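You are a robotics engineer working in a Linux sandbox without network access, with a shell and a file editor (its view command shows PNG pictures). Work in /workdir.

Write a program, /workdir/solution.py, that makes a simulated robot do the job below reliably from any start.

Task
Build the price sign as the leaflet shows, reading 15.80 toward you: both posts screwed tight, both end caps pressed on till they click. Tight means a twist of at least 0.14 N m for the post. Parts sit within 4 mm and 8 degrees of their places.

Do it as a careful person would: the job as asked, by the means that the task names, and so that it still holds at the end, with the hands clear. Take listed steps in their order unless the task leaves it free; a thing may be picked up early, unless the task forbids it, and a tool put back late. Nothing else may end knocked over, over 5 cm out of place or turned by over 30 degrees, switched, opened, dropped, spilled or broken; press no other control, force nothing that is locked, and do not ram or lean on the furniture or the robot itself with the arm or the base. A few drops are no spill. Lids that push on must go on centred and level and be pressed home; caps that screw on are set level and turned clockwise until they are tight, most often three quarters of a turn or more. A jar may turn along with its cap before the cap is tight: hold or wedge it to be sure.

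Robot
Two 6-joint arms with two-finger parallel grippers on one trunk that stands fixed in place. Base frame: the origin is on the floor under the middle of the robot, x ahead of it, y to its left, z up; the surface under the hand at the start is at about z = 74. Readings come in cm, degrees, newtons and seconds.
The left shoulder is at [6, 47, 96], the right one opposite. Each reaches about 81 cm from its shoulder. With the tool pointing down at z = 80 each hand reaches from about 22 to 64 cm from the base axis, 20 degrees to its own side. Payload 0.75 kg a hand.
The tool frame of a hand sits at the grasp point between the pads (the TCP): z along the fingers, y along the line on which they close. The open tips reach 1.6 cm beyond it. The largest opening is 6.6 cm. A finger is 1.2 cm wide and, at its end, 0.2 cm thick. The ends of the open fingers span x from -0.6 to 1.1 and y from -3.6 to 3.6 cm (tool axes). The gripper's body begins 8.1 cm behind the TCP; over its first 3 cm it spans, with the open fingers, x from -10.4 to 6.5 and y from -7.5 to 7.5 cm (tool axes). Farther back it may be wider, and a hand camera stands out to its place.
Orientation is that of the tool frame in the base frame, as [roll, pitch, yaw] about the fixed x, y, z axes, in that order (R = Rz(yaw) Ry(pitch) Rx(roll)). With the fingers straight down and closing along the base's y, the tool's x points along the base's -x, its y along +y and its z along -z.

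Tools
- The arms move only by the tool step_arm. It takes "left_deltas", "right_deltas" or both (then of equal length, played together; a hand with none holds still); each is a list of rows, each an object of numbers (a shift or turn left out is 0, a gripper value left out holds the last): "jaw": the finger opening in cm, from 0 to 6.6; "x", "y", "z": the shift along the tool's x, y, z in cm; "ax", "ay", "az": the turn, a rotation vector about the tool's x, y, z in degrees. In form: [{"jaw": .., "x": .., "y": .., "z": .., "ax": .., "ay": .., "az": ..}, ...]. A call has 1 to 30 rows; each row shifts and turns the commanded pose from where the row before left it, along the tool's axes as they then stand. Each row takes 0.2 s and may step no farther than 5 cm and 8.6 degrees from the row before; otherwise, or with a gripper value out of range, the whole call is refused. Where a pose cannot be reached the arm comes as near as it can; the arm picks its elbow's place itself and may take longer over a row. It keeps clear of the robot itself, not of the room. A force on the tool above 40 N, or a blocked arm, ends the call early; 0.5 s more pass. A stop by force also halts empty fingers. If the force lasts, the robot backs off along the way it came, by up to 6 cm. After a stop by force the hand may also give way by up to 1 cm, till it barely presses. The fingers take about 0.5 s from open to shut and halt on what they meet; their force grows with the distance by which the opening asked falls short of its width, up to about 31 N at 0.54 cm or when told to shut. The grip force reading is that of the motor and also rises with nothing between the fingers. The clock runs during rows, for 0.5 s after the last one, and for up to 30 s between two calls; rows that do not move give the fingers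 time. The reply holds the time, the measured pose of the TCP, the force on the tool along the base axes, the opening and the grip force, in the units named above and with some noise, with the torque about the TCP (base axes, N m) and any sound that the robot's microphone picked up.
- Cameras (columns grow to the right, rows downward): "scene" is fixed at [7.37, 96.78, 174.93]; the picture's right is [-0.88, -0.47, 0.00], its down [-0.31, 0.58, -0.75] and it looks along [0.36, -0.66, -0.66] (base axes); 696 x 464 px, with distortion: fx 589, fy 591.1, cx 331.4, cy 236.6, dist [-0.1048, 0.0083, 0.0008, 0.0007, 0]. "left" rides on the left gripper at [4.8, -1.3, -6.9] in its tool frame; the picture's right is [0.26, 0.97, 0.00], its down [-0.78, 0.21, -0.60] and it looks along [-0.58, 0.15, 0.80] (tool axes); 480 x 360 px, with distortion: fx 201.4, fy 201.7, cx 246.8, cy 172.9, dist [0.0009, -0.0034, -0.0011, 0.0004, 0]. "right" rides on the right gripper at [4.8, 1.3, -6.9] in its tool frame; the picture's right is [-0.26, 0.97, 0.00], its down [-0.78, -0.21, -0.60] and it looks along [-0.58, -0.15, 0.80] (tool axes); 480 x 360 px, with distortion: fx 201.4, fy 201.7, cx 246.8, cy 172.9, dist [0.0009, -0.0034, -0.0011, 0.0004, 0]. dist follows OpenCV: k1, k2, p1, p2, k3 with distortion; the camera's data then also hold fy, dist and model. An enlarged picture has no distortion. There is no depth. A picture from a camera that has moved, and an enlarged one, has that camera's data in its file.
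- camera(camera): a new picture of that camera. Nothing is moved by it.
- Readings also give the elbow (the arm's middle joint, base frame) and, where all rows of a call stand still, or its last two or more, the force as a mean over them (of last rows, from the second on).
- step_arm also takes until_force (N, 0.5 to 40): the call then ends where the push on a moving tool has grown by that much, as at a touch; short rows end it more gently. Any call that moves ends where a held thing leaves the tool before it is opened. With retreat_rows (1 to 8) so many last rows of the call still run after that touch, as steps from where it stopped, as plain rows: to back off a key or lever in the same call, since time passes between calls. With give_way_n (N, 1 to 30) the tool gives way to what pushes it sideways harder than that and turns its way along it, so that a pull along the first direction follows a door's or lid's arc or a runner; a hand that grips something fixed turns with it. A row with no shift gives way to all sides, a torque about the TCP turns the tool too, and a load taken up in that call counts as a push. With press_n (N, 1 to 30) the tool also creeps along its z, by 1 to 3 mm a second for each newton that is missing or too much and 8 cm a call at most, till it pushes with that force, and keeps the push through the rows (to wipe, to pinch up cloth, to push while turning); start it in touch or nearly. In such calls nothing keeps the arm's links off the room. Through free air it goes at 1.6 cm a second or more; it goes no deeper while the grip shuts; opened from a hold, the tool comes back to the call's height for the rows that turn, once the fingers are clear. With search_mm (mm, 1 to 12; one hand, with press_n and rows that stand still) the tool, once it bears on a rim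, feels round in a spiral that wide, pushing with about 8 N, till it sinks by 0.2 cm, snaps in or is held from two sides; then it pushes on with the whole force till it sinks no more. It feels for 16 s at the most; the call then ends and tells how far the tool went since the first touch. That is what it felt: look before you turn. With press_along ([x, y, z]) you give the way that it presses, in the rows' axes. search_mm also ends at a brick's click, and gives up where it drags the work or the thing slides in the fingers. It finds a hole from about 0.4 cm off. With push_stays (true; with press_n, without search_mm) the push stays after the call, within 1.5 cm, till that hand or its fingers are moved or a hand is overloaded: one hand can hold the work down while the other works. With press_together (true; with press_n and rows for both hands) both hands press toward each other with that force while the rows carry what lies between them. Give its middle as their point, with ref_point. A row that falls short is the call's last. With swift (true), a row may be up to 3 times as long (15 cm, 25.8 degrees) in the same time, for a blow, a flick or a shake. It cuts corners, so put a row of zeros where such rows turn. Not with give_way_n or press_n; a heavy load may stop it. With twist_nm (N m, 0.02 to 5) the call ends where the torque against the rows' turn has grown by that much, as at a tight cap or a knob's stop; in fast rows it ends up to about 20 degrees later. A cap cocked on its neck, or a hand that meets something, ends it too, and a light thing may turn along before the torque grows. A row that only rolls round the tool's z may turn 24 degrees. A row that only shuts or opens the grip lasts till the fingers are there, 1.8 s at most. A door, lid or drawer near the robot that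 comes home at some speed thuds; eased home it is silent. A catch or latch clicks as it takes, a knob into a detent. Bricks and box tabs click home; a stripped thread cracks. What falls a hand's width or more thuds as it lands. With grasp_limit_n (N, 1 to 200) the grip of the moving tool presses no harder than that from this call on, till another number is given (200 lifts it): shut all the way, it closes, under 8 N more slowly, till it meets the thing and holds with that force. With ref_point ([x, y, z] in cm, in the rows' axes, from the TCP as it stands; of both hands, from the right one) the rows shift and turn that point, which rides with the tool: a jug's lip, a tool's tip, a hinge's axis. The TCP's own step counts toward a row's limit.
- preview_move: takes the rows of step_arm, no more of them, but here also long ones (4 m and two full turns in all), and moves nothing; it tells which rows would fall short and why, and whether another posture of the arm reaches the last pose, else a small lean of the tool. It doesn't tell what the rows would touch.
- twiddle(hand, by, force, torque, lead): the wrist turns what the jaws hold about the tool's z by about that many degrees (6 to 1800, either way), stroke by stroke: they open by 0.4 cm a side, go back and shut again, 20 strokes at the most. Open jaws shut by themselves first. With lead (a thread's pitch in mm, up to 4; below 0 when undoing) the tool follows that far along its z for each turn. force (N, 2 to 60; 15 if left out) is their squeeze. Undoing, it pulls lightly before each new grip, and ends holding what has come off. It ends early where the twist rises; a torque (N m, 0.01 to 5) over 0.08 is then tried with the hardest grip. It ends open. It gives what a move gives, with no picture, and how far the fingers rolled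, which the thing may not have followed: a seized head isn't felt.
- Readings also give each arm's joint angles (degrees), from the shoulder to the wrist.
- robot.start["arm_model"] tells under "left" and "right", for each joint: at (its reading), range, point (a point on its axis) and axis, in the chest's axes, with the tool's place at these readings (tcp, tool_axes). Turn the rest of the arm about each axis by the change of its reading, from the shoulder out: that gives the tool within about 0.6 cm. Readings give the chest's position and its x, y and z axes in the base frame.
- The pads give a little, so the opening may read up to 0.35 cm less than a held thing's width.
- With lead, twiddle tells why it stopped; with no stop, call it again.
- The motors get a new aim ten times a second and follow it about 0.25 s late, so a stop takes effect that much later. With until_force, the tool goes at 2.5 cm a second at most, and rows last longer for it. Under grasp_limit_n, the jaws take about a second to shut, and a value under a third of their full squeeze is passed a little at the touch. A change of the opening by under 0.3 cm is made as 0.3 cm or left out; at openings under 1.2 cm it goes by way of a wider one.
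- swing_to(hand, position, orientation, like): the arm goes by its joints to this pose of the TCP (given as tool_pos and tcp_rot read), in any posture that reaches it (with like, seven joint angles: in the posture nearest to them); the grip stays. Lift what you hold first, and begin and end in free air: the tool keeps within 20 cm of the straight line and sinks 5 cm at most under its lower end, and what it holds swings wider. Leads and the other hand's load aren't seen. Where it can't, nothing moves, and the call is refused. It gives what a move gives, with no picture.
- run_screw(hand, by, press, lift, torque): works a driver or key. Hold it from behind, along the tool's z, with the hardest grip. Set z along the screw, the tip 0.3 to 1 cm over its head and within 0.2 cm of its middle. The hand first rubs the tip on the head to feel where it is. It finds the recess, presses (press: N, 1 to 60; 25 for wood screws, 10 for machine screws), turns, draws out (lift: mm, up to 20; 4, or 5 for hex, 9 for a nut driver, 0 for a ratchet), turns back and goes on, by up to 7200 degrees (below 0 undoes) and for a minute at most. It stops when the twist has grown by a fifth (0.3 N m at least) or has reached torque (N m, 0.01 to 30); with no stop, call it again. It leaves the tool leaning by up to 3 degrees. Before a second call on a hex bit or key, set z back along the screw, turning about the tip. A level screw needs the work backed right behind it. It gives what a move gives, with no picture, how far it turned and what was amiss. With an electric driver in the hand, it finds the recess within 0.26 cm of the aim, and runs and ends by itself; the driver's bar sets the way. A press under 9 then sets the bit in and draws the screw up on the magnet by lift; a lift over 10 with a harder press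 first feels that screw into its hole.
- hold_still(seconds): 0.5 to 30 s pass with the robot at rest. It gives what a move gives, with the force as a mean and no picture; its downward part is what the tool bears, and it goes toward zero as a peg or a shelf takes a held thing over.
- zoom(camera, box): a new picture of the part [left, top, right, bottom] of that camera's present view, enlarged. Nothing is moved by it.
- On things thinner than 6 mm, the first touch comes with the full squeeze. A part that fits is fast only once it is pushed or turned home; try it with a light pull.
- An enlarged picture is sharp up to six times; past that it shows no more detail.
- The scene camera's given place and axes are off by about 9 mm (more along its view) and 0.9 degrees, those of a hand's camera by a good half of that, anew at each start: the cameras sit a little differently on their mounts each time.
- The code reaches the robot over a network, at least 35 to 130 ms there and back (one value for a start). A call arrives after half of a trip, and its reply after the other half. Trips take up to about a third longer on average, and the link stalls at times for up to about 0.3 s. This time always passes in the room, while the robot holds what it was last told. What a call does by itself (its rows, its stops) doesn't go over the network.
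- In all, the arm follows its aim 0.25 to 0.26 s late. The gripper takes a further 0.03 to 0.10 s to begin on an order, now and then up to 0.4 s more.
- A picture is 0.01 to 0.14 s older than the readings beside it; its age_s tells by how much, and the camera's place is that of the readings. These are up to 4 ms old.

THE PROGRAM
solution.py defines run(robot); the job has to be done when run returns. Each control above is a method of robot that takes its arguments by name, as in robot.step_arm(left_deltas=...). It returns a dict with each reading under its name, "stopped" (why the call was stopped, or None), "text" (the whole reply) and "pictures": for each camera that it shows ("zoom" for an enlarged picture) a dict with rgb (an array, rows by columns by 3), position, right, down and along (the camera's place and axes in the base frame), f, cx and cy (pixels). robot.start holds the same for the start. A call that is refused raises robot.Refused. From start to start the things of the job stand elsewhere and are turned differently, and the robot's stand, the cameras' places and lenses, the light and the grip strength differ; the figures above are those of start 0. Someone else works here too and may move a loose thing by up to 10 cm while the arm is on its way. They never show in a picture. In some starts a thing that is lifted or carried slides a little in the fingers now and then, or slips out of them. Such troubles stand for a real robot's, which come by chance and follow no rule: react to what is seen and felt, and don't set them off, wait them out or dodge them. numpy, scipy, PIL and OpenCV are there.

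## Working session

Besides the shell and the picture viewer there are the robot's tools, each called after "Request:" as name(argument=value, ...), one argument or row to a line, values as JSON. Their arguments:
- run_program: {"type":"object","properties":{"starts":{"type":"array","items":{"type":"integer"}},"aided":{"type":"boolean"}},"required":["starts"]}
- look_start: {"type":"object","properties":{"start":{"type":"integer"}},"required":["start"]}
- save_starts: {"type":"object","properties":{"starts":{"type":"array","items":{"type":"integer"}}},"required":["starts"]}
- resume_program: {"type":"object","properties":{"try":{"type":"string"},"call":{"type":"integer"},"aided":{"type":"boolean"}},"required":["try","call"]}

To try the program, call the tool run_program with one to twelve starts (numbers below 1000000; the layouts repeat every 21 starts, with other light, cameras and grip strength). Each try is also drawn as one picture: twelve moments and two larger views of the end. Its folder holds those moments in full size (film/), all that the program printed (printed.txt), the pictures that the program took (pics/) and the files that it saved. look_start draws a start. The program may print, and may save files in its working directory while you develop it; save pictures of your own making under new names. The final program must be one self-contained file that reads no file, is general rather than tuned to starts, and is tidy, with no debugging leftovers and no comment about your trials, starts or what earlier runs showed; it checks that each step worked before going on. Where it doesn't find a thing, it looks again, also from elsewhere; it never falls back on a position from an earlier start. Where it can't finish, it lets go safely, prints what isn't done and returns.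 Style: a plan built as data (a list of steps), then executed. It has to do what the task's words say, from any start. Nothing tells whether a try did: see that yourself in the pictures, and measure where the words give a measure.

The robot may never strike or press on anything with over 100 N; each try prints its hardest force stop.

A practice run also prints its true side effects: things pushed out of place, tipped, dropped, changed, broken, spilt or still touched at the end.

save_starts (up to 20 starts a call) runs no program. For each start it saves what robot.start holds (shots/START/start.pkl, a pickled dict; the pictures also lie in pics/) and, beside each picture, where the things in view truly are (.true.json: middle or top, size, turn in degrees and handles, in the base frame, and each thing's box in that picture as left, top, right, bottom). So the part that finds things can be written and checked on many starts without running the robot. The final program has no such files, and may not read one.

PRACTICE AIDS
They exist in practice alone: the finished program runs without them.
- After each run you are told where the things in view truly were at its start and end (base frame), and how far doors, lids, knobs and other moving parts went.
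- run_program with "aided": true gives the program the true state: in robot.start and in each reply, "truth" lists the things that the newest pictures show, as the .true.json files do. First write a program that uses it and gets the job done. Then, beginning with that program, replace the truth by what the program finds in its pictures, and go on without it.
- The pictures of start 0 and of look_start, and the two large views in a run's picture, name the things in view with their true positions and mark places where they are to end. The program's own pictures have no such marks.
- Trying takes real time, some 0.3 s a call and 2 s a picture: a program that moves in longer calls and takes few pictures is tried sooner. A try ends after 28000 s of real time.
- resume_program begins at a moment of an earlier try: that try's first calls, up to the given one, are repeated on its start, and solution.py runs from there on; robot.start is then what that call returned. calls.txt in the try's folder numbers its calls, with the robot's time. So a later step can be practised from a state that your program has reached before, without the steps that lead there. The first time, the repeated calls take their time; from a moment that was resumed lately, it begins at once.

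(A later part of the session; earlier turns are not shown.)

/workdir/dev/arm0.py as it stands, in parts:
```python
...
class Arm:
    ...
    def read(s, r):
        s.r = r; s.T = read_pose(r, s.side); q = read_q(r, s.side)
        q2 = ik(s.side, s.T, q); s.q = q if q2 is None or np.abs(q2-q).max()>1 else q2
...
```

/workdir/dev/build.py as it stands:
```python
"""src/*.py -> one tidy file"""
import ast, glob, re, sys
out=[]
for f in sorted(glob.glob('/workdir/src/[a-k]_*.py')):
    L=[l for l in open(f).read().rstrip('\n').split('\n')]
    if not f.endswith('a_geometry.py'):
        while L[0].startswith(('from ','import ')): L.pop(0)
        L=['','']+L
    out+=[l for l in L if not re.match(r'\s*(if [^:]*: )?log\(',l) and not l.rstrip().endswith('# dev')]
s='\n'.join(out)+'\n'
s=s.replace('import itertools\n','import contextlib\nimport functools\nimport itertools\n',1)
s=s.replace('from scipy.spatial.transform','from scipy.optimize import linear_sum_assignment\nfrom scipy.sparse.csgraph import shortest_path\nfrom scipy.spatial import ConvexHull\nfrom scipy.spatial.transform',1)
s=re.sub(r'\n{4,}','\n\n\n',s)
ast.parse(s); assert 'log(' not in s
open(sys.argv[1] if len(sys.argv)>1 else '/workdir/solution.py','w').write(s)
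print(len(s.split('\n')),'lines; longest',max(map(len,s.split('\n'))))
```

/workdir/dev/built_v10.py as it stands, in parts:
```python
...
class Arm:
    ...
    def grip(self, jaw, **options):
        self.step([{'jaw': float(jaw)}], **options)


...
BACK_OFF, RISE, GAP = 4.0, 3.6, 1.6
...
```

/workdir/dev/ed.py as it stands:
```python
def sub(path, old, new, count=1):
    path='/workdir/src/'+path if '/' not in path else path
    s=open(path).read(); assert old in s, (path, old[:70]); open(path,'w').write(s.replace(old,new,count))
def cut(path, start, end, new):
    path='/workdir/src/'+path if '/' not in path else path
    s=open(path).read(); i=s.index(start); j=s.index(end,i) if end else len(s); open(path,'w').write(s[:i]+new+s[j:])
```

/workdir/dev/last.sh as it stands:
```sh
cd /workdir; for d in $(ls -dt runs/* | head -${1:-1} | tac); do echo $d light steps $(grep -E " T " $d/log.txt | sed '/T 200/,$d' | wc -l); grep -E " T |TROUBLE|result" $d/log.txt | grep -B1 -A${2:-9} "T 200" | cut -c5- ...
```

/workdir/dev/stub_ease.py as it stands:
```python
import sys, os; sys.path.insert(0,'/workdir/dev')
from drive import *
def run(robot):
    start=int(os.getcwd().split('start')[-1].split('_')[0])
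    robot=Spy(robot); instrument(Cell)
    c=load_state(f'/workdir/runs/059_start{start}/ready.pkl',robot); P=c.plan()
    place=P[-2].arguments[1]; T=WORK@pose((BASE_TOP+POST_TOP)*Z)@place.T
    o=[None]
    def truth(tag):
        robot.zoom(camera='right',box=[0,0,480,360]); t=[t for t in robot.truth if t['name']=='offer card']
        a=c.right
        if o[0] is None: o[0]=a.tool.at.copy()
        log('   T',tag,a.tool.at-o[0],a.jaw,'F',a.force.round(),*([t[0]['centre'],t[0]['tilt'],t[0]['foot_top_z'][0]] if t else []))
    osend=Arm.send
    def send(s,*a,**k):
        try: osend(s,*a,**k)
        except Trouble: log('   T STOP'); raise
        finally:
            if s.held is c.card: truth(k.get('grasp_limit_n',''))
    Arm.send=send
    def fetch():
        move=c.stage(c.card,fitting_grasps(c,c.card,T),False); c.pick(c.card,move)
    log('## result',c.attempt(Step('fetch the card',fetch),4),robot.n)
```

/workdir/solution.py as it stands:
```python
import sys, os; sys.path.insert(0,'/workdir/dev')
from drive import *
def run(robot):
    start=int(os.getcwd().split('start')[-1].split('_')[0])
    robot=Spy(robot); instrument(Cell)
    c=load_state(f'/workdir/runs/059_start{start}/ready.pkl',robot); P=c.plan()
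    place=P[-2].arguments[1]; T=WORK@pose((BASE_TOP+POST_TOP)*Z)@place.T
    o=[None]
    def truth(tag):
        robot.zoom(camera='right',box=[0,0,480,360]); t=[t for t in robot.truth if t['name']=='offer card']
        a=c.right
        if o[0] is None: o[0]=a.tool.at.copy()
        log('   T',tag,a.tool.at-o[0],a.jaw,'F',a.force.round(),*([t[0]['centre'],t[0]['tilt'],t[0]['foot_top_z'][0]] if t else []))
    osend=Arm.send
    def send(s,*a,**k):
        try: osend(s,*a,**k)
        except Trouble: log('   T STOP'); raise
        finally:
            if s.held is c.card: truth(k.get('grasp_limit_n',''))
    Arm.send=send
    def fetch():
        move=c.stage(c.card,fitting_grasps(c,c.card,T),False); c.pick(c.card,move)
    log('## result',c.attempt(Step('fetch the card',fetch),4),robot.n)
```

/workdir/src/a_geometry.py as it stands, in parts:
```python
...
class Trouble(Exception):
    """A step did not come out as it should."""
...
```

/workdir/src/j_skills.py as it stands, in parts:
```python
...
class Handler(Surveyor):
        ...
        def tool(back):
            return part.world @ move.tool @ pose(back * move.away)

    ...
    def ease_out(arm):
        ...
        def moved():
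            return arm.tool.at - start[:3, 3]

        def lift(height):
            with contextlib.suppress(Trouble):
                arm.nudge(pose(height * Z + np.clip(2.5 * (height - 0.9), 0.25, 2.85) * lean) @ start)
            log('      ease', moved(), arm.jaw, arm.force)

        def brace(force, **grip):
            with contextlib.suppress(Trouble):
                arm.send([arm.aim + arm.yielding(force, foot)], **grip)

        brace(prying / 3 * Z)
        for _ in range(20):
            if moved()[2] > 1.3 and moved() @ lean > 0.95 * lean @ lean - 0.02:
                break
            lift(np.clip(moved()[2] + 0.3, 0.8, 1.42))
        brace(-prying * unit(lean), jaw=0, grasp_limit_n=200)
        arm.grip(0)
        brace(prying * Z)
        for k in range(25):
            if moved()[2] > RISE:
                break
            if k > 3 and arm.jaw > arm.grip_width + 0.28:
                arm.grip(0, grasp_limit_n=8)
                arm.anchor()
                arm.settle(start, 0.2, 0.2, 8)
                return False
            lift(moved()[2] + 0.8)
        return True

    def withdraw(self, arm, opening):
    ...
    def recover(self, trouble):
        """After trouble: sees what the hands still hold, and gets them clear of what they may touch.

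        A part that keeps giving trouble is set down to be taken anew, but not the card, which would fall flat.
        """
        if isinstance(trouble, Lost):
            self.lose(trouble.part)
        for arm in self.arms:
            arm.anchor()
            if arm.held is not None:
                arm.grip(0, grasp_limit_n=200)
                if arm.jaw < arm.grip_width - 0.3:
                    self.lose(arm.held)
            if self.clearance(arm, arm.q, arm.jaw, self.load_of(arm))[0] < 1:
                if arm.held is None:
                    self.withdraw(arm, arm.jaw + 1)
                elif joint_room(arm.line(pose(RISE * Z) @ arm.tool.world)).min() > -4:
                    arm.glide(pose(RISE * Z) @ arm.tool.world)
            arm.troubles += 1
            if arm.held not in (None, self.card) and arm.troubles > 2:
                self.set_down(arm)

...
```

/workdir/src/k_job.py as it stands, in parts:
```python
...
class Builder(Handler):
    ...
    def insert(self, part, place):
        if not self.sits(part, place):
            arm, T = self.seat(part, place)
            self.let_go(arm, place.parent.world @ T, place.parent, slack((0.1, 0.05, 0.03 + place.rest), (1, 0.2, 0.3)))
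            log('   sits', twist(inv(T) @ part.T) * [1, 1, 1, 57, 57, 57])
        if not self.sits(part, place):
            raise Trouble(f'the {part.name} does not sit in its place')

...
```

```bash
cd /workdir && python3 - <<'E'
import sys; sys.path.insert(0,'dev')
from ed import sub
sub('j_skills.py','if moved()[2] > 1.3 and','if moved()[2] > 1.22 and')
sub('j_skills.py','0.8, 1.42))','0.8, 1.36))')
s=open('dev/stub_ease.py').read()
s=s.replace("    def fetch():","""    JAM=eval(open('/workdir/dev/variant.txt').read()); onudge=Arm.nudge; st={'firm':False}
    def nudge(s,*a,**k):
        if s.held is c.card and not st['firm'] and o[0] is not None and s.tool.at[2]-o[0][2]>JAM: raise Trouble('held back')
        onudge(s,*a,**k)
    Arm.nudge=nudge
    def fetch():""").replace("        try: osend(s,*a,**k)","        if k.get('grasp_limit_n')==200: st['firm']=True\n        try: osend(s,*a,**k)")
open('dev/stub_ease.py','w').write(s)
E
cp dev/stub_ease.py solution.py; echo 0.3 > dev/variant.txt
```

```text
(no output)
```

Request:
resume_program(
  try="059_start344",
  call=134,
  aided=true,
)

```text
start 344: the program ran to its end; ended at 269 s after 101 calls; force stops 5, the hardest at 40 N; side effects: ps card is still touched; picture: runs/078_start344/film.png
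truly, at the start (base frame, cm): sign frame middle [54.6, -23.4, 79.5], turned -84.0 degrees; figure one tile middle [56.5, 31.9, 77.6], turned -90.0 degrees; figure five tile middle [63.5, 42.7, 77.6], turned -90.0 degrees; point tile middle [56.5, 37.3, 77.6], turned -90.0 degrees; figure eight tile middle [56.5, 48.1, 77.6], turned -90.0 degrees; figure zero tile middle [63.5, 48.1, 77.6], turned -90.0 degrees; top rail middle [62.6, -25.1, 75.4], turned -92.0 degrees; offer card middle [69.0, -20.0, 78.1], turned -90.0 degrees; post middle [47.2, 38.6, 75.2], turned -149.0 degrees; post middle [44.4, -11.3, 75.2], turned 47.0 degrees; end cap middle [50.2, 14.1, 75.1], turned 15.0 degrees; end cap middle [56.6, 4.3, 75.1], turned -163.0 degrees
truly, at the end (base frame, cm): sign frame middle [33.8, -40.7, 79.5], turned -65.0 degrees; figure one tile middle [56.5, 31.9, 77.6], turned -90.0 degrees; figure five tile middle [63.5, 42.7, 77.6], turned -90.0 degrees; point tile middle [56.5, 37.3, 77.6], turned -90.0 degrees; figure eight tile middle [56.5, 48.1, 77.6], turned -90.0 degrees; figure zero tile middle [63.5, 48.1, 77.6], turned -90.0 degrees; top rail middle [62.6, -25.1, 75.4], turned -92.0 degrees; offer card middle [69.4, -19.3, 82.0], turned -88.0 degrees; post middle [47.2, 38.6, 75.2], turned -149.0 degrees; post middle [44.4, -11.3, 75.2], turned 47.0 degrees; end cap middle [50.2, 14.1, 75.1], turned 15.0 degrees; end cap middle [56.6, 4.3, 75.1], turned -163.0 degrees; sign base middle [65.0, 10.0, 75.2], turned -90.0 degrees
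Trying to fetch the card: the card sticks in its slot
```

Request:
resume_program(
  try="059_start377",
  call=168,
  aided=true,
)

```text
start 377: the program ran to its end; ended at 316 s after 111 calls; force stops 5, the hardest at 40 N; side effects: ps card is still touched; picture: runs/079_start377/film.png
truly, at the start (base frame, cm): sign frame middle [34.9, -7.6, 79.5], turned -91.0 degrees; figure one tile middle [56.5, 31.9, 77.6], turned -90.0 degrees; figure five tile middle [63.5, 42.7, 77.6], turned -90.0 degrees; point tile middle [56.5, 37.3, 77.6], turned -90.0 degrees; figure eight tile middle [56.5, 48.1, 77.6], turned -90.0 degrees; figure zero tile middle [63.5, 48.1, 77.6], turned -90.0 degrees; top rail middle [46.1, -17.8, 75.4], turned 100.0 degrees; offer card middle [69.0, -20.0, 78.1], turned -90.0 degrees; post middle [45.4, 21.4, 75.2], turned -1.0 degrees; post middle [50.0, 5.2, 75.2], turned -130.0 degrees; end cap middle [49.5, 35.1, 75.1], turned 166.0 degrees; end cap middle [51.3, 12.8, 75.1], turned -37.0 degrees; figure three tile middle [56.5, 42.7, 77.6], turned -90.0 degrees; figure nine tile middle [63.5, 31.9, 77.6], turned -90.0 degrees; figure six tile middle [63.5, 37.3, 77.6], turned -90.0 degrees; sign base middle [65.0, 10.0, 75.2], turned -90.0 degrees
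truly, at the end (base frame, cm): sign frame middle [38.0, -46.2, 79.5], turned -45.0 degrees; figure one tile middle [56.5, 31.9, 77.6], turned -90.0 degrees; figure five tile middle [63.5, 42.7, 77.6], turned -90.0 degrees; point tile middle [56.5, 37.3, 77.6], turned -90.0 degrees; figure eight tile middle [56.5, 48.1, 77.6], turned -90.0 degrees; figure zero tile middle [63.5, 48.1, 77.6], turned -90.0 degrees; top rail middle [51.9, -38.5, 75.4], turned -45.0 degrees; offer card middle [68.7, -20.9, 82.4], turned -90.0 degrees; post middle [45.4, 21.4, 75.2], turned -1.0 degrees; post middle [50.0, 5.2, 75.2], turned -130.0 degrees; end cap middle [49.5, 35.1, 75.1], turned 166.0 degrees; end cap middle [51.3, 12.8, 75.1], turned -37.0 degrees; sign base middle [65.0, 10.0, 75.2], turned -90.0 degrees; figure three tile middle [56.5, 42.7, 77.6], turned -90.0 degrees
Trying to fetch the card: the card sticks in its slot
```

```bash
cd /workdir && sh dev/last.sh 2 16
```

```text
runs/078_start344 light steps 3
 [-0.31 -0.14 0.37] 1.12 F [ 8. 2. -8.] [68.8, -19.9, 78.2] 4 74.4
 200 [-0.31 -0.15 0.4 ] 0.99 F [16. 8. -7.] [68.8, -19.9, 78.2] 4 74.4
 [-0.3 -0.15 0.42] 1.01 F [ 4. 4. -14.] [68.8, -20.0, 78.2] 4 74.4
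 STOP
 [-0.34 -0.18 0.45] 0.97 F [3. 0. 0.] [68.8, -20.0, 78.3] 5 74.4
 [-0.36 -0.19 0.47] 0.97 F [ 2. 1. -8.] [68.8, -20.0, 78.2] 5 74.4
 STOP
 [-0.34 -0.27 0.55] 0.95 F [2. 1. 0.] [68.7, -20.0, 78.3] 5 74.4
 STOP
 [-0.38 -0.3 0.59] 0.95 F [ 2. -0. -1.] [68.8, -20.0, 78.4] 5 74.4
 [-0.27 -0.11 0.38] 1.06 F [-31. -10. 7.] [68.8, -19.9, 78.2] 4 74.4
 [ 0.18 -0.04 0.42] 1.3 F [-33. -10. 9.] [69.1, -19.8, 78.2] 0 74.4
 [ 0.27 -0.03 0.38] 1.37 F [15. 2. 12.] [69.1, -19.8, 78.2] 1 74.4
 [ 0.25 -0. 0.32] 1.39 F [ 2. -2. 11.] [69.1, -19.8, 78.2] 1 74.4
 [0.09 0.04 0.2 ] 1.39 F [10. 4. 10.] [69.0, -19.8, 78.2] 1 74.4
 [-0.16 0.08 -0.26] 1.31 F [10. 3. 10.] [68.8, -19.8, 78.2] 4 74.4
 [-0.13 0.08 -0.3 ] 1.26 F [-28. -8. 8.] [68.8, -19.8, 78.2] 4 74.4
 [-0.16 0.11 -0.36] 1.3 F [34. 13. -8.] [68.8, -19.8, 78.2] 4 74.4

 [-0.73 0.37 1.56] 0.9 F [ 13. 6. -10.] [68.6, -19.5, 78.8] 7 74.9
 200 [-0.71 0.31 1.62] 0.92 F [22. 11. -7.] [68.6, -19.5, 78.8] 7 74.9
 [-0.55 0.42 2.32] 0.94 F [ 5. 5. -12.] [68.7, -19.4, 79.2] 6 74.8
 STOP
 [-1.08 0.01 2.77] 0.76 F [-10. -2. -1.] [68.4, -19.6, 79.6] 11 74.8
 [-1.16 0.01 2.84] 0.74 F [ 33. 11. -10.] [68.4, -19.6, 79.6] 11 74.8
 STOP
 [-1.26 -0.22 3.05] 0.7 F [ 5. 2. -2.] [68.3, -19.7, 79.8] 13 74.9
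 [-1.34 -0.18 3.05] 0.68 F [ 4. -0. -8.] [68.3, -19.7, 79.8] 13 74.9
 [-1.43 -0.16 3.08] 0.68 F [ 12. 2. -11.] [68.2, -19.7, 79.8] 13 74.9
 [-1.55 -0.14 3.09] 0.65 F [ 9. 1. -13.] [68.1, -19.7, 79.8] 14 75.0
 [-1.57 -0.13 3.12] 0.65 F [ 8. -1. -13.] [68.1, -19.7, 79.9] 14 75.0
 [-1.63 0.27 3.2 ] 0.65 F [25. 7. -8.] [68.1, -19.0, 80.0] 19 75.6
 [-1.18 0.51 4.98] 0.38 F [10. 3. -6.] [69.4, -19.3, 82.0] 28 78.1
esult True 235
!! TROUBLE fetch the card : the card sticks in its slot
## result True 235
runs/079_start377 light steps 6
 [-0.21 -0.12 0.72] 1.24 F [ 9. 6. -9.] [68.8, -19.9, 78.6] 3 74.7
 200 [-0.31 -0.12 0.76] 1.12 F [-23. -0. -9.] [68.8, -19.9, 78.7] 4 74.7
 [-0.18 -0.14 0.86] 1.16 F [ 30. 12. -13.] [68.9, -20.0, 78.8] 3 74.8
 STOP
 [-0.57 0.01 0.89] 0.96 F [ 6. 0. -1.] [68.7, -19.8, 78.7] 6 74.7
 STOP
 [-0.62 -0.04 0.93] 0.96 F [19. 4. -2.] [68.6, -19.8, 78.7] 7 74.8
 STOP
 [-0.7 -0.08 0.98] 0.96 F [20. 5. 0.] [68.6, -19.9, 78.8] 7 74.9
 STOP
 [-0.75 -0.13 1.05] 0.92 F [-12. -4. -2.] [68.6, -19.9, 78.8] 8 75.0
 [-0.37 0.14 0.38] 1.12 F [-18. -5. 6.] [68.8, -19.7, 78.2] 4 74.4
 [-0.02 0.14 0.42] 1.28 F [-29. -7. 8.] [69.0, -19.6, 78.2] 1 74.4
 [0.16 0.13 0.39] 1.44 F [ 5. 2. 10.] [69.1, -19.6, 78.2] 1 74.4
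 [0.18 0.14 0.38] 1.44 F [14. 6. 10.] [69.1, -19.6, 78.2] 1 74.4
 [0.14 0.13 0.36] 1.44 F [-4. 1. 10.] [69.1, -19.6, 78.2] 1 74.4
 [-0.15 0.07 0.18] 1.32 F [-5. 2. 10.] [68.9, -19.7, 78.2] 2 74.4
 [-0.09 0.07 0.15] 1.36 F [-25. -4. 12.] [68.9, -19.7, 78.2] 2 74.4

 [-0.44 0.14 1.39] 1.16 F [-4. 1. -8.] [68.8, -19.6, 79.1] 5 75.3
 200 [-0.61 0.14 1.39] 1.04 F [-12. 1. -5.] [68.7, -20.0, 79.1] 7 75.3
 [-0.36 0. 1.83] 1.12 F [ 2. 4. -10.] [68.8, -21.1, 79.6] 4 75.8
 STOP
 [-1.79 0.93 1.32] 0.52 F [ 4. 1. -0.] [67.9, -20.2, 79.4] 19 75.7
 [-1.17 0.13 1.7 ] 0.36 F [-5. -2. -6.] [68.7, -21.0, 79.9] 24 76.3
 [-1.03 0.07 2.04] 0.36 F [20. 6. -8.] [68.8, -21.1, 80.4] 24 76.7
 [-0.92 0.11 3.07] 0.36 F [29. 8. -6.] [68.9, -21.0, 81.2] 25 77.6
 [-1.11 0.07 3.61] 0.36 F [-3. -1. -8.] [68.7, -21.1, 81.8] 25 78.1
 [-1.09 0.23 4.25] 0.36 F [-2. 0. -7.] [68.7, -20.9, 82.4] 25 78.8
esult True 279
!! TROUBLE fetch the card : the card sticks in its slot
## result True 279
```

```bash
cd /workdir && python3 - <<'E'
import sys; sys.path.insert(0,'dev')
from ed import sub
sub('j_skills.py','''        arm.grip(0)
        brace(prying * Z)''','''        arm.grip(0, grasp_limit_n=200)
        brace(prying * Z)''')
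sub('j_skills.py','''            if moved()[2] > RISE:
                break
            if k > 3''','''            if moved()[2] > RISE:
                return True
            if k > 3''')
sub('j_skills.py','''            lift(moved()[2] + 0.8)
        return True
''','''            lift(moved()[2] + 0.8)
        raise Trouble(f'the {arm.held.name} does not come clear of its slot')
''')
E
python3 dev/build.py && cp solution.py dev/built_v11.py && rm -rf src_bak11 && cp -r src src_bak11 && python3 -m pyflakes solution.py 2>&1 | head; python3 -c "import ast;ast.parse(open('solution.py').read())"; diff dev/built_v10.py solution.py
```

```text
2426 lines; longest 141
python3.13: No module named pyflakes
855c855
<     def send(self, aims, jaw=None):
---
>     def send(self, aims, jaw=None, **options):
862c862
<             stopped = forecast if 'fall short' in forecast else self.step(some)['stopped']
---
>             stopped = forecast if 'fall short' in forecast else self.step(some, **options)['stopped']
928,929c928,929
<     def yielding(self, force):
<         """By how much the command has to lead the joints for the tool to push with a force."""
---
>     def yielding(self, force, offset=0.0):
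>         """By how much the command has to lead the joints for the tool to push with a force, so far off the TCP."""
931c931
<         return COMPLIANCE * ((screws[:3].T + np.cross(screws[3:].T, self.measured[:3, 3])) @ force) / 100
---
>         return COMPLIANCE * ((screws[:3].T + np.cross(screws[3:].T, self.measured[:3, 3] + offset)) @ force) / 100
1901a1902
>         seat, rack = part.world, part.parent
1907,1909c1908
<         if wedged:
<             self.ease_out(arm)
<         else:
---
>         if not wedged:
1910a1910,1913
>         elif not self.ease_out(arm):
>             part.T, arm.grip_width = inv(arm.tool.world) @ seat, arm.jaw
>             self.let_go(arm, seat, rack, slack((0.2, 0.2, 0.03), 1))
>             raise Trouble(f'the {part.name} sticks in its slot')
1915c1918
<         """Draws a part that is pinched askew out of its slot.
---
>         """Draws a part that is pinched askew out of its slot; if it jams, lowers it again and returns False.
1917,1918c1920,1922
<         A firm grip would jam it in the slot, and a light one would lose it as it swings free. So the grip
<         is light until the part is nearly out, while the hand follows the lean that the slot allows it.
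---
>         Such a pinch pries the part's foot against the slot's wall. A firm grip would jam it there, and a light one
>         would lose it as it swings free. So the grip is light until the part is nearly out and leans as far as the
>         slot then allows; the arm braces itself against the prying as the grip gets firm.
1921,1930c1925,1956
<         for goal, step in ((1.15, 0.25), (RISE, 0.8)):
<             for _ in range(25):
<                 rise = arm.tool.at[2] - start[2, 3]
<                 if rise > goal:
<                     break
<                 with contextlib.suppress(Trouble):
<                     arm.nudge(pose((rise + step) * Z + 2 * np.clip(rise + step - 0.7, 0, 1.5) * lean) @ start)
<             arm.grip(0, grasp_limit_n=200)
<         if arm.tool.at[2] - start[2, 3] < 2.5:
<             raise Trouble(f'the {arm.held.name} sticks in its slot')
---
>         foot = (arm.held.at[2] - arm.tool.at[2]) * Z
>         prying = 9 * np.clip((np.linalg.norm(lean) - 0.1) / 0.12, 0, 1)
> 
>         def moved():
>             return arm.tool.at - start[:3, 3]
> 
>         def lift(height):
>             with contextlib.suppress(Trouble):
>                 arm.nudge(pose(height * Z + np.clip(2.5 * (height - 0.9), 0.25, 2.85) * lean) @ start)
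> 
>         def brace(force, **grip):
>             with contextlib.suppress(Trouble):
>                 arm.send([arm.aim + arm.yielding(force, foot)], **grip)
> 
>         brace(prying / 3 * Z)
>         for _ in range(20):
>             if moved()[2] > 1.22 and moved() @ lean > 0.95 * lean @ lean - 0.02:
>                 break
>             lift(np.clip(moved()[2] + 0.3, 0.8, 1.36))
>         brace(-prying * unit(lean), jaw=0, grasp_limit_n=200)
>         arm.grip(0, grasp_limit_n=200)
>         brace(prying * Z)
>         for k in range(25):
>             if moved()[2] > RISE:
>                 return True
>             if k > 3 and arm.jaw > arm.grip_width + 0.28:
>                 arm.grip(0, grasp_limit_n=8)
>                 arm.anchor()
>                 arm.settle(start, 0.2, 0.2, 8)
>                 return False
>             lift(moved()[2] + 0.8)
>         raise Trouble(f'the {arm.held.name} does not come clear of its slot')
```

Request:
run_program(
  starts=[1023,1024,1025,1026,1027,1028,1029,1030,1031,1032,1033,1034],
)

```text
start 1023: the program ran to its end; ended at 1541 s after 1149 calls; force stops 0; side effects: none; picture: runs/080_start1023/film.png
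truly, at the start (base frame, cm): sign frame middle [38.1, -23.9, 79.5], turned -103.0 degrees; figure one tile middle [46.5, 31.9, 77.6], turned -90.0 degrees; figure five tile middle [53.5, 42.7, 77.6], turned -90.0 degrees; point tile middle [46.5, 37.3, 77.6], turned -90.0 degrees; figure eight tile middle [46.5, 48.1, 77.6], turned -90.0 degrees; figure zero tile middle [53.5, 48.1, 77.6], turned -90.0 degrees; top rail middle [46.8, -20.6, 75.4], turned -92.0 degrees; offer card middle [59.0, -20.0, 78.1], turned -90.0 degrees; post middle [69.8, 12.6, 75.2], turned 42.0 degrees; post middle [35.1, 5.6, 75.2], turned 10.0 degrees; end cap middle [40.4, 18.8, 75.1], turned 157.0 degrees; end cap middle [36.7, 10.9, 75.1], turned -16.0 degrees; sign base middle [55.0, 10.0, 75.2], turned -90.0 degrees; figure nine tile middle [53.5, 31.9, 77.6], turned -90.0 degrees; figure six tile middle [53.5, 37.3, 77.6], turned -90.0 degrees; figure three tile middle [46.5, 42.7, 77.6], turned -90.0 degrees
truly, at the end (base frame, cm): sign frame middle [35.5, 4.0, 89.0], turned -89.0 degrees; figure one tile middle [35.4, 10.4, 88.7], turned -90.0 degrees; figure five tile middle [35.5, 6.1, 88.7], turned -89.0 degrees; point tile middle [35.5, 1.8, 88.7], turned -89.0 degrees; figure eight tile middle [35.5, -2.5, 88.7], turned -89.0 degrees; figure zero tile middle [35.6, -6.8, 88.7], turned -89.0 degrees; top rail middle [35.5, 4.1, 93.3], turned -89.0 degrees; offer card middle [35.5, 4.1, 97.1], turned -89.0 degrees; post middle [35.4, 12.9, 80.2], turned -87.0 degrees; post middle [35.6, -5.1, 80.2], turned 62.0 degrees; end cap middle [35.3, 17.6, 94.4], turned -159.0 degrees; end cap middle [35.7, -9.6, 94.4], turned -81.0 degrees
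Trying to lay the left post ready: the left post cannot be brought there as it is held
The sign is built.

start 1024: the program ran to its end; ended at 1358 s after 1103 calls; force stops 1, the hardest at 40 N; side effects: none; picture: runs/080_start1024/film.png
truly, at the start (base frame, cm): sign frame middle [34.9, -25.9, 79.5], turned 159.0 degrees; figure one tile middle [51.5, 16.9, 77.6], turned -90.0 degrees; figure five tile middle [58.5, 27.7, 77.6], turned -90.0 degrees; point tile middle [51.5, 22.3, 77.6], turned -90.0 degrees; figure eight tile middle [51.5, 33.1, 77.6], turned -90.0 degrees; figure zero tile middle [58.5, 33.1, 77.6], turned -90.0 degrees; top rail middle [57.8, -43.0, 75.4], turned 87.0 degrees; offer card middle [64.0, -35.0, 78.1], turned -90.0 degrees; post middle [59.1, 11.5, 75.2], turned 176.0 degrees; post middle [42.3, -1.0, 75.2], turned -120.0 degrees; end cap middle [69.9, 12.5, 75.1], turned 81.0 degrees; end cap middle [46.7, -15.2, 75.1], turned -7.0 degrees; figure nine tile middle [58.5, 16.9, 77.6], turned -90.0 degrees; figure three tile middle [51.5, 27.7, 77.6], turned -90.0 degrees; figure six tile middle [58.5, 22.3, 77.6], turned -90.0 degrees; sign base middle [60.0, -5.0, 75.2], turned -90.0 degrees
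truly, at the end (base frame, cm): sign frame middle [36.5, 2.0, 89.0], turned -91.0 degrees; figure one tile middle [36.7, 8.4, 88.7], turned -91.0 degrees; figure five tile middle [36.6, 4.2, 88.7], turned -91.0 degrees; point tile middle [36.5, -0.1, 88.7], turned -91.0 degrees; figure eight tile middle [36.4, -4.4, 88.7], turned -91.0 degrees; figure zero tile middle [36.3, -8.7, 88.7], turned -91.0 degrees; top rail middle [36.6, 2.0, 93.3], turned 89.0 degrees; offer card middle [36.6, 2.0, 97.1], turned -91.0 degrees; post middle [36.7, 11.0, 80.2], turned 136.0 degrees; post middle [36.3, -7.0, 80.2], turned 43.0 degrees; end cap middle [36.8, 15.6, 94.4], turned 64.0 degrees; end cap middle [36.2, -11.6, 94.4], turned 10.0 degrees
Trying to seat the card: the card is not seen to be down in its slot
The sign is built.

start 1025: the program ran to its end; ended at 1059 s after 845 calls; force stops 0; side effects: ps post on the floor; picture: runs/080_start1025/film.png
truly, at the start (base frame, cm): sign frame middle [42.1, -25.4, 79.5], turned -64.0 degrees; figure one tile middle [51.5, 26.9, 77.6], turned -90.0 degrees; figure five tile middle [58.5, 37.7, 77.6], turned -90.0 degrees; point tile middle [51.5, 32.3, 77.6], turned -90.0 degrees; figure eight tile middle [51.5, 43.1, 77.6], turned -90.0 degrees; figure zero tile middle [58.5, 43.1, 77.6], turned -90.0 degrees; top rail middle [57.0, -34.2, 75.4], turned -97.0 degrees; offer card middle [64.0, -25.0, 78.1], turned -90.0 degrees; post middle [65.2, 39.3, 75.3], turned -60.0 degrees; post middle [39.6, 0.5, 75.2], turned 37.0 degrees; end cap middle [44.3, 22.4, 75.1], turned 56.0 degrees; end cap middle [48.8, -8.7, 75.1], turned 60.0 degrees; figure nine tile middle [58.5, 26.9, 77.6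], turned -90.0 degrees; sign base middle [60.0, 5.0, 75.2], turned -90.0 degrees; figure three tile middle [51.5, 37.7, 77.6], turned -90.0 degrees; figure six tile middle [58.5, 32.3, 77.6], turned -90.0 degrees
truly, at the end (base frame, cm): sign frame middle [45.4, -39.4, 79.5], turned 85.0 degrees; figure one tile middle [51.5, 26.9, 77.6], turned -90.0 degrees; figure five tile middle [58.5, 37.7, 77.6], turned -90.0 degrees; point tile middle [51.5, 32.3, 77.6], turned -90.0 degrees; figure eight tile middle [51.5, 43.1, 77.6], turned -90.0 degrees; figure zero tile middle [58.5, 43.1, 77.6], turned -90.0 degrees; top rail middle [57.0, -34.2, 75.4], turned -97.0 degrees; offer card middle [64.0, -25.0, 78.1], turned -90.0 degrees; post middle [1.9, 84.1, 1.3], turned 46.0 degrees; post middle [25.2, -17.2, 78.8], turned 77.0 degrees; end cap middle [44.3, 22.4, 75.1], turned 56.0 degrees; end cap middle [33.1, -51.4, 75.1], turned 152.0 degrees
Trying to screw the left post tight: the left post is not where it was
Trying to screw the left post tight: not found: left post
Trying to screw the left post tight: not found: left post
Trying to screw the left post tight: not found: left post
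Trying to screw the left post tight: not found: left post
Trying to screw the left post tight: not found: left post
Trying to screw the left post tight: not found: left post
Trying to screw the left post tight: not found: left post
Trying to screw the left post tight: not found: left post
Trying to screw the left post tight: not found: left post
Not done: screw the left post tight; screw the right post tight; seat the frame; seat the tile "1"; seat the tile "5"; seat the tile "."; seat the tile "8"; seat the tile "0"; seat the rail; press the left cap on; press the right cap on; seat the card; check the finished sign

start 1026: the program ran to its end; ended at 1511 s after 1133 calls; force stops 0; side effects: none; picture: runs/080_start1026/film.png
truly, at the start (base frame, cm): sign frame middle [29.2, -12.6, 79.5], turned -98.0 degrees; figure one tile middle [46.5, 36.9, 77.6], turned -90.0 degrees; figure five tile middle [53.5, 47.7, 77.6], turned -90.0 degrees; point tile middle [46.5, 42.3, 77.6], turned -90.0 degrees; figure eight tile middle [46.5, 53.1, 77.6], turned -90.0 degrees; figure zero tile middle [53.5, 53.1, 77.6], turned -90.0 degrees; top rail middle [53.9, -20.4, 75.4], turned -91.0 degrees; offer card middle [59.0, -15.0, 78.1], turned -90.0 degrees; post middle [40.2, 12.8, 75.2], turned -51.0 degrees; post middle [25.4, 3.6, 75.2], turned -117.0 degrees; end cap middle [45.3, 23.3, 75.1], turned -2.0 degrees; end cap middle [47.3, -5.3, 75.1], turned 160.0 degrees; sign base middle [55.0, 15.0, 75.2], turned -90.0 degrees; figure nine tile middle [53.5, 36.9, 77.6], turned -90.0 degrees; figure six tile middle [53.5, 42.3, 77.6], turned -90.0 degrees; figure three tile middle [46.5, 47.7, 77.6], turned -90.0 degrees
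truly, at the end (base frame, cm): sign frame middle [36.0, 5.4, 89.0], turned -88.0 degrees; figure one tile middle [35.8, 11.8, 88.7], turned -88.0 degrees; figure five tile middle [35.9, 7.6, 88.7], turned -88.0 degrees; figure eight tile middle [36.2, -1.0, 88.7], turned -88.0 degrees; top rail middle [36.0, 5.4, 93.3], turned -88.0 degrees; offer card middle [36.0, 5.4, 97.1], turned -87.0 degrees; post middle [35.7, 14.4, 80.2], turned 132.0 degrees; post middle [36.3, -3.6, 80.2], turned -8.0 degrees; end cap middle [35.5, 19.0, 94.4], turned 59.0 degrees; end cap middle [36.5, -8.2, 94.4], turned -123.0 degrees
Trying to lay the right cap ready: the right cap is not where it was
Trying to lay the right post ready: the right arm was stopped: stopped in row 6 (right hand): the held thing left the tool; the commanded pose is now the measured one
The sign is built.

start 1027: the program ran to its end; ended at 1393 s after 1106 calls; force stops 0; side effects: none; picture: runs/080_start1027/film.png
truly, at the start (base frame, cm): sign frame middle [32.9, -12.3, 79.5], turned -153.0 degrees; figure one tile middle [46.5, 36.9, 77.6], turned -90.0 degrees; figure five tile middle [53.5, 47.7, 77.6], turned -90.0 degrees; point tile middle [46.5, 42.3, 77.6], turned -90.0 degrees; figure eight tile middle [46.5, 53.1, 77.6], turned -90.0 degrees; figure zero tile middle [53.5, 53.1, 77.6], turned -90.0 degrees; top rail middle [50.8, -20.8, 75.4], turned -94.0 degrees; offer card middle [59.0, -15.0, 78.1], turned -90.0 degrees; post middle [34.3, 32.2, 75.2], turned 58.0 degrees; post middle [34.5, 11.2, 75.2], turned 84.0 degrees; end cap middle [42.5, 14.2, 75.1], turned -156.0 degrees; end cap middle [45.3, 7.1, 75.1], turned -118.0 degrees; figure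 nine tile middle [53.5, 36.9, 77.6], turned -90.0 degrees; sign base middle [55.0, 15.0, 75.2], turned -90.0 degrees; figure six tile middle [53.5, 42.3, 77.6], turned -90.0 degrees; figure three tile middle [46.5, 47.7, 77.6], turned -90.0 degrees
truly, at the end (base frame, cm): sign frame middle [35.0, 3.9, 89.0], turned -88.0 degrees; figure one tile middle [34.8, 10.3, 88.7], turned -88.0 degrees; figure five tile middle [34.9, 6.0, 88.7], turned -88.0 degrees; point tile middle [35.1, 1.7, 88.7], turned -88.0 degrees; figure eight tile middle [35.3, -2.5, 88.7], turned -88.0 degrees; figure zero tile middle [35.4, -6.9, 88.7], turned -88.0 degrees; top rail middle [35.0, 3.9, 93.3], turned -88.0 degrees; offer card middle [34.9, 3.9, 97.1], turned -88.0 degrees; post middle [34.7, 12.8, 80.2], turned 107.0 degrees; post middle [35.4, -5.1, 80.2], turned 154.0 degrees; end cap middle [34.5, 17.5, 94.4], turned 80.0 degrees; end cap middle [35.5, -9.7, 94.4], turned -115.0 degrees
Trying to lay the right post ready: the right post is not where it was
The sign is built.

start 1028: the program ran to its end; ended at 1544 s after 1251 calls; force stops 5, the hardest at 40 N; side effects: none; picture: runs/080_start1028/film.png
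truly, at the start (base frame, cm): sign frame middle [34.9, -7.5, 79.5], turned -91.0 degrees; figure one tile middle [56.5, 31.9, 77.6], turned -90.0 degrees; figure five tile middle [63.5, 42.7, 77.6], turned -90.0 degrees; point tile middle [56.5, 37.3, 77.6], turned -90.0 degrees; figure eight tile middle [56.5, 48.1, 77.6], turned -90.0 degrees; figure zero tile middle [63.5, 48.1, 77.6], turned -90.0 degrees; top rail middle [46.1, -17.8, 75.4], turned 100.0 degrees; offer card middle [69.0, -20.0, 78.1], turned -90.0 degrees; post middle [45.4, 21.4, 75.2], turned -1.0 degrees; post middle [50.0, 5.2, 75.2], turned -130.0 degrees; end cap middle [49.5, 35.1, 75.1], turned 166.0 degrees; end cap middle [51.3, 12.8, 75.1], turned -37.0 degrees; figure nine tile middle [63.5, 31.9, 77.6], turned -90.0 degrees; figure three tile middle [56.5, 42.7, 77.6], turned -90.0 degrees; figure six tile middle [63.5, 37.3, 77.6], turned -90.0 degrees; sign base middle [65.0, 10.0, 75.2], turned -90.0 degrees
truly, at the end (base frame, cm): sign frame middle [35.9, 5.3, 89.0], turned -87.0 degrees; figure one tile middle [35.6, 11.7, 88.7], turned -87.0 degrees; figure five tile middle [35.8, 7.4, 88.7], turned -87.0 degrees; point tile middle [36.0, 3.1, 88.7], turned -88.0 degrees; figure zero tile middle [36.6, -5.5, 88.7], turned -87.0 degrees; top rail middle [35.9, 5.3, 93.3], turned 93.0 degrees; offer card middle [35.9, 5.4, 97.1], turned -87.0 degrees; post middle [35.4, 14.3, 80.2], turned -26.0 degrees; post middle [36.5, -3.7, 80.2], turned 123.0 degrees; end cap middle [35.2, 18.8, 94.4], turned -38.0 degrees; end cap middle [36.7, -8.3, 94.4], turned 116.0 degrees; figure three tile middle [56.5, 42.7, 77.6], turned -90.0 degrees
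Trying to seat the card: the card sticks in its slot
The sign is built.

start 1029: the program ran to its end; ended at 1395 s after 1110 calls; force stops 0; side effects: none; picture: runs/080_start1029/film.png
truly, at the start (base frame, cm): sign frame middle [49.7, -29.2, 79.5], turned -86.0 degrees; figure one tile middle [51.5, 26.9, 77.6], turned -90.0 degrees; figure five tile middle [58.5, 37.7, 77.6], turned -90.0 degrees; point tile middle [51.5, 32.3, 77.6], turned -90.0 degrees; figure eight tile middle [51.5, 43.1, 77.6], turned -90.0 degrees; figure zero tile middle [58.5, 43.1, 77.6], turned -90.0 degrees; top rail middle [57.0, -29.0, 75.4], turned -96.0 degrees; offer card middle [64.0, -25.0, 78.1], turned -90.0 degrees; post middle [44.1, 11.6, 75.2], turned -101.0 degrees; post middle [69.8, -22.9, 75.2], turned -74.0 degrees; end cap middle [38.6, 8.8, 75.1], turned -174.0 degrees; end cap middle [40.0, -13.2, 75.1], turned 108.0 degrees; sign base middle [60.0, 5.0, 75.2], turned -90.0 degrees
truly, at the end (base frame, cm): sign frame middle [37.3, 3.6, 89.0], turned -96.0 degrees; figure one tile middle [37.9, 10.0, 88.7], turned -96.0 degrees; figure five tile middle [37.5, 5.7, 88.7], turned -96.0 degrees; point tile middle [37.1, 1.5, 88.7], turned -96.0 degrees; figure eight tile middle [36.7, -2.8, 88.7], turned -96.0 degrees; figure zero tile middle [36.2, -7.1, 88.7], turned -96.0 degrees; top rail middle [37.3, 3.6, 93.3], turned -95.0 degrees; offer card middle [37.2, 3.5, 97.1], turned -95.0 degrees; post middle [38.2, 12.5, 80.2], turned 158.0 degrees; post middle [36.3, -5.4, 80.2], turned -41.0 degrees; end cap middle [38.6, 17.1, 94.4], turned 102.0 degrees; end cap middle [35.9, -9.9, 94.4], turned -73.0 degrees
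Trying to lay the right post ready: the right arm was stopped: stopped in row 5 (right hand): the held thing left the tool; the commanded pose is now the measured one
Trying to seat the card: the right arm cannot go straight there
The sign is built.

start 1030: the program ran to its end; ended at 1500 s after 1168 calls; force stops 3, the hardest at 40 N; side effects: none; picture: runs/080_start1030/film.png
truly, at the start (base frame, cm): sign frame middle [48.8, -20.1, 79.5], turned -68.0 degrees; figure one tile middle [56.5, 31.9, 77.6], turned -90.0 degrees; figure five tile middle [63.5, 42.7, 77.6], turned -90.0 degrees; point tile middle [56.5, 37.3, 77.6], turned -90.0 degrees; figure eight tile middle [56.5, 48.1, 77.6], turned -90.0 degrees; figure zero tile middle [63.5, 48.1, 77.6], turned -90.0 degrees; top rail middle [60.2, -21.3, 75.4], turned -85.0 degrees; offer card middle [69.0, -20.0, 78.1], turned -90.0 degrees; post middle [46.2, 44.2, 75.2], turned -129.0 degrees; post middle [50.4, 2.4, 75.2], turned -15.0 degrees; end cap middle [48.1, 21.6, 75.1], turned -46.0 degrees; end cap middle [53.8, 16.2, 75.1], turned 63.0 degrees; sign base middle [65.0, 10.0, 75.2], turned -90.0 degrees; figure nine tile middle [63.5, 31.9, 77.6], turned -90.0 degrees
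truly, at the end (base frame, cm): sign frame middle [35.5, 3.9, 89.0], turned -92.0 degrees; figure one tile middle [35.8, 10.3, 88.7], turned -92.0 degrees; figure five tile middle [35.6, 6.0, 88.7], turned -92.0 degrees; point tile middle [35.4, 1.8, 88.7], turned -93.0 degrees; figure eight tile middle [35.3, -2.5, 88.7], turned -92.0 degrees; figure zero tile middle [35.0, -6.8, 88.7], turned -92.0 degrees; top rail middle [35.5, 4.0, 93.3], turned -92.0 degrees; offer card middle [35.5, 3.9, 97.1], turned -92.0 degrees; post middle [35.9, 12.9, 80.2], turned -93.0 degrees; post middle [35.1, -5.1, 80.2], turned 130.0 degrees; end cap middle [36.0, 17.5, 94.4], turned -106.0 degrees; end cap middle [35.0, -9.7, 94.4], turned 70.0 degrees
Trying to lay the left cap ready: the left cap is not where it was
Trying to draw the base within reach: the base is not where it was
The sign is built.

start 1031: the program ran to its end; ended at 1640 s after 1318 calls; force stops 3, the hardest at 40 N; side effects: none; picture: runs/080_start1031/film.png
truly, at the start (base frame, cm): sign frame middle [46.2, -29.7, 79.5], turned -92.0 degrees; figure one tile middle [56.5, 31.9, 77.6], turned -90.0 degrees; figure five tile middle [63.5, 42.7, 77.6], turned -90.0 degrees; point tile middle [56.5, 37.3, 77.6], turned -90.0 degrees; figure eight tile middle [56.5, 48.1, 77.6], turned -90.0 degrees; figure zero tile middle [63.5, 48.1, 77.6], turned -90.0 degrees; top rail middle [41.2, -7.8, 75.4], turned -16.0 degrees; offer card middle [69.0, -20.0, 78.1], turned -90.0 degrees; post middle [48.6, 22.7, 75.2], turned -95.0 degrees; post middle [51.9, 10.2, 75.2], turned -91.0 degrees; end cap middle [55.2, 19.8, 75.1], turned 157.0 degrees; end cap middle [46.1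, 9.2, 75.1], turned -51.0 degrees; figure nine tile middle [63.5, 31.9, 77.6], turned -90.0 degrees; figure three tile middle [56.5, 42.7, 77.6], turned -90.0 degrees; figure six tile middle [63.5, 37.3, 77.6], turned -90.0 degrees; sign base middle [65.0, 10.0, 75.2], turned -90.0 degrees
truly, at the end (base frame, cm): sign frame middle [37.4, 4.2, 89.0], turned -85.0 degrees; figure one tile middle [36.9, 10.6, 88.7], turned -85.0 degrees; figure five tile middle [37.3, 6.3, 88.7], turned -85.0 degrees; point tile middle [37.6, 2.0, 88.7], turned -85.0 degrees; figure eight tile middle [38.0, -2.3, 88.7], turned -85.0 degrees; figure zero tile middle [38.4, -6.6, 88.7], turned -85.0 degrees; top rail middle [37.4, 4.2, 93.3], turned 95.0 degrees; offer card middle [37.4, 4.2, 97.1], turned -85.0 degrees; post middle [36.7, 13.1, 80.2], turned -137.0 degrees; post middle [38.2, -4.8, 80.2], turned -5.0 degrees; end cap middle [36.2, 17.7, 94.4], turned -165.0 degrees; end cap middle [38.6, -9.4, 94.4], turned -59.0 degrees
Trying to lay the left cap ready: the left cap is not where it was
The sign is built.

start 1032: the program ran to its end; ended at 1527 s after 1255 calls; force stops 0; side effects: none; picture: runs/080_start1032/film.png
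truly, at the start (base frame, cm): sign frame middle [35.6, -25.6, 79.5], turned 89.0 degrees; figure one tile middle [51.5, 16.9, 77.6], turned -90.0 degrees; figure five tile middle [58.5, 27.7, 77.6], turned -90.0 degrees; point tile middle [51.5, 22.3, 77.6], turned -90.0 degrees; figure eight tile middle [51.5, 33.1, 77.6], turned -90.0 degrees; figure zero tile middle [58.5, 33.1, 77.6], turned -90.0 degrees; top rail middle [53.1, -37.5, 75.4], turned 101.0 degrees; offer card middle [64.0, -35.0, 78.1], turned -90.0 degrees; post middle [38.7, 10.0, 75.2], turned 97.0 degrees; post middle [70.9, -19.4, 75.2], turned 44.0 degrees; end cap middle [46.4, 12.8, 75.1], turned -104.0 degrees; end cap middle [50.2, -5.5, 75.1], turned 53.0 degrees; figure three tile middle [51.5, 27.7, 77.6], turned -90.0 degrees; figure nine tile middle [58.5, 16.9, 77.6], turned -90.0 degrees; figure six tile middle [58.5, 22.3, 77.6], turned -90.0 degrees
truly, at the end (base frame, cm): sign frame middle [35.3, 3.8, 89.0], turned -89.0 degrees; figure one tile middle [35.1, 10.2, 88.7], turned -89.0 degrees; figure five tile middle [35.3, 6.0, 88.7], turned -89.0 degrees; point tile middle [35.4, 1.7, 88.7], turned -89.0 degrees; figure zero tile middle [35.5, -7.0, 88.7], turned -89.0 degrees; top rail middle [35.3, 3.8, 93.3], turned 91.0 degrees; offer card middle [35.3, 3.7, 97.1], turned -88.0 degrees; post middle [35.1, 12.9, 80.2], turned 101.0 degrees; post middle [35.5, -5.1, 80.2], turned -139.0 degrees; end cap middle [35.0, 17.4, 94.4], turned 45.0 degrees; end cap middle [35.6, -9.8, 94.4], turned 157.0 degrees
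Trying to lay the left post ready: the left post is not where it was
The sign is built.

start 1033: the program ran to its end; ended at 1451 s after 1092 calls; force stops 0; side effects: none; picture: runs/080_start1033/film.png
truly, at the start (base frame, cm): sign frame middle [42.3, -8.5, 79.5], turned -7.0 degrees; figure one tile middle [46.5, 31.9, 77.6], turned -90.0 degrees; figure five tile middle [53.5, 42.7, 77.6], turned -90.0 degrees; point tile middle [46.5, 37.3, 77.6], turned -90.0 degrees; figure eight tile middle [46.5, 48.1, 77.6], turned -90.0 degrees; figure zero tile middle [53.5, 48.1, 77.6], turned -90.0 degrees; top rail middle [46.8, -33.3, 75.4], turned -95.0 degrees; offer card middle [59.0, -20.0, 78.1], turned -90.0 degrees; post middle [41.8, 44.4, 75.2], turned -59.0 degrees; post middle [39.7, -21.4, 75.2], turned -103.0 degrees; end cap middle [43.7, 16.9, 75.1], turned -119.0 degrees; end cap middle [33.2, 16.2, 75.1], turned -36.0 degrees; sign base middle [55.0, 10.0, 75.2], turned -90.0 degrees; figure nine tile middle [53.5, 31.9, 77.6], turned -90.0 degrees
truly, at the end (base frame, cm): sign frame middle [35.1, 3.6, 89.0], turned -87.0 degrees; figure one tile middle [34.8, 10.0, 88.7], turned -87.0 degrees; figure five tile middle [35.1, 5.7, 88.7], turned -87.0 degrees; point tile middle [35.3, 1.5, 88.7], turned -86.0 degrees; figure eight tile middle [35.5, -2.9, 88.7], turned -87.0 degrees; figure zero tile middle [35.7, -7.1, 88.7], turned -87.0 degrees; top rail middle [35.1, 3.7, 93.3], turned -87.0 degrees; offer card middle [35.2, 3.7, 97.1], turned -87.0 degrees; post middle [34.6, 12.6, 80.2], turned 110.0 degrees; post middle [35.7, -5.4, 80.2], turned -42.0 degrees; end cap middle [34.4, 17.2, 94.4],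 turned 140.0 degrees; end cap middle [35.9, -10.0, 94.4], turned 174.0 degrees
The sign is built.

start 1034: the program ran to its end; ended at 1385 s after 1092 calls; force stops 1, the hardest at 40 N; side effects: none; picture: runs/080_start1034/film.png
truly, at the start (base frame, cm): sign frame middle [53.8, -30.6, 79.5], turned -78.0 degrees; figure one tile middle [51.5, 26.9, 77.6], turned -90.0 degrees; figure five tile middle [58.5, 37.7, 77.6], turned -90.0 degrees; point tile middle [51.5, 32.3, 77.6], turned -90.0 degrees; figure eight tile middle [51.5, 43.1, 77.6], turned -90.0 degrees; figure zero tile middle [58.5, 43.1, 77.6], turned -90.0 degrees; top rail middle [30.6, -10.2, 75.4], turned 79.0 degrees; offer card middle [64.0, -25.0, 78.1], turned -90.0 degrees; post middle [45.1, 16.7, 75.2], turned 160.0 degrees; post middle [43.0, 4.8, 75.2], turned -19.0 degrees; end cap middle [51.2, 11.2, 75.1], turned 6.0 degrees; end cap middle [49.2, -5.2, 75.1], turned -111.0 degrees; figure nine tile middle [58.5, 26.9, 77.6], turned -90.0 degrees; figure three tile middle [51.5, 37.7, 77.6], turned -90.0 degrees; figure six tile middle [58.5, 32.3, 77.6], turned -90.0 degrees; sign base middle [60.0, 5.0, 75.2], turned -90.0 degrees
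truly, at the end (base frame, cm): sign frame middle [35.5, 4.2, 89.0], turned -88.0 degrees; figure one tile middle [35.3, 10.6, 88.7], turned -88.0 degrees; figure five tile middle [35.5, 6.4, 88.7], turned -88.0 degrees; point tile middle [35.6, 2.1, 88.7], turned -88.0 degrees; figure eight tile middle [35.7, -2.2, 88.7], turned -88.0 degrees; figure zero tile middle [35.8, -6.5, 88.7], turned -88.0 degrees; top rail middle [35.5, 4.3, 93.3], turned 92.0 degrees; offer card middle [35.5, 4.4, 97.1], turned -88.0 degrees; post middle [35.2, 13.2, 80.2], turned -73.0 degrees; post middle [35.8, -4.8, 80.2], turned -69.0 degrees; end cap middle [35.0, 17.8, 94.4], turned 118.0 degrees; end cap middle [35.9, -9.4, 94.4], turned -74.0 degrees
The sign is built.
```

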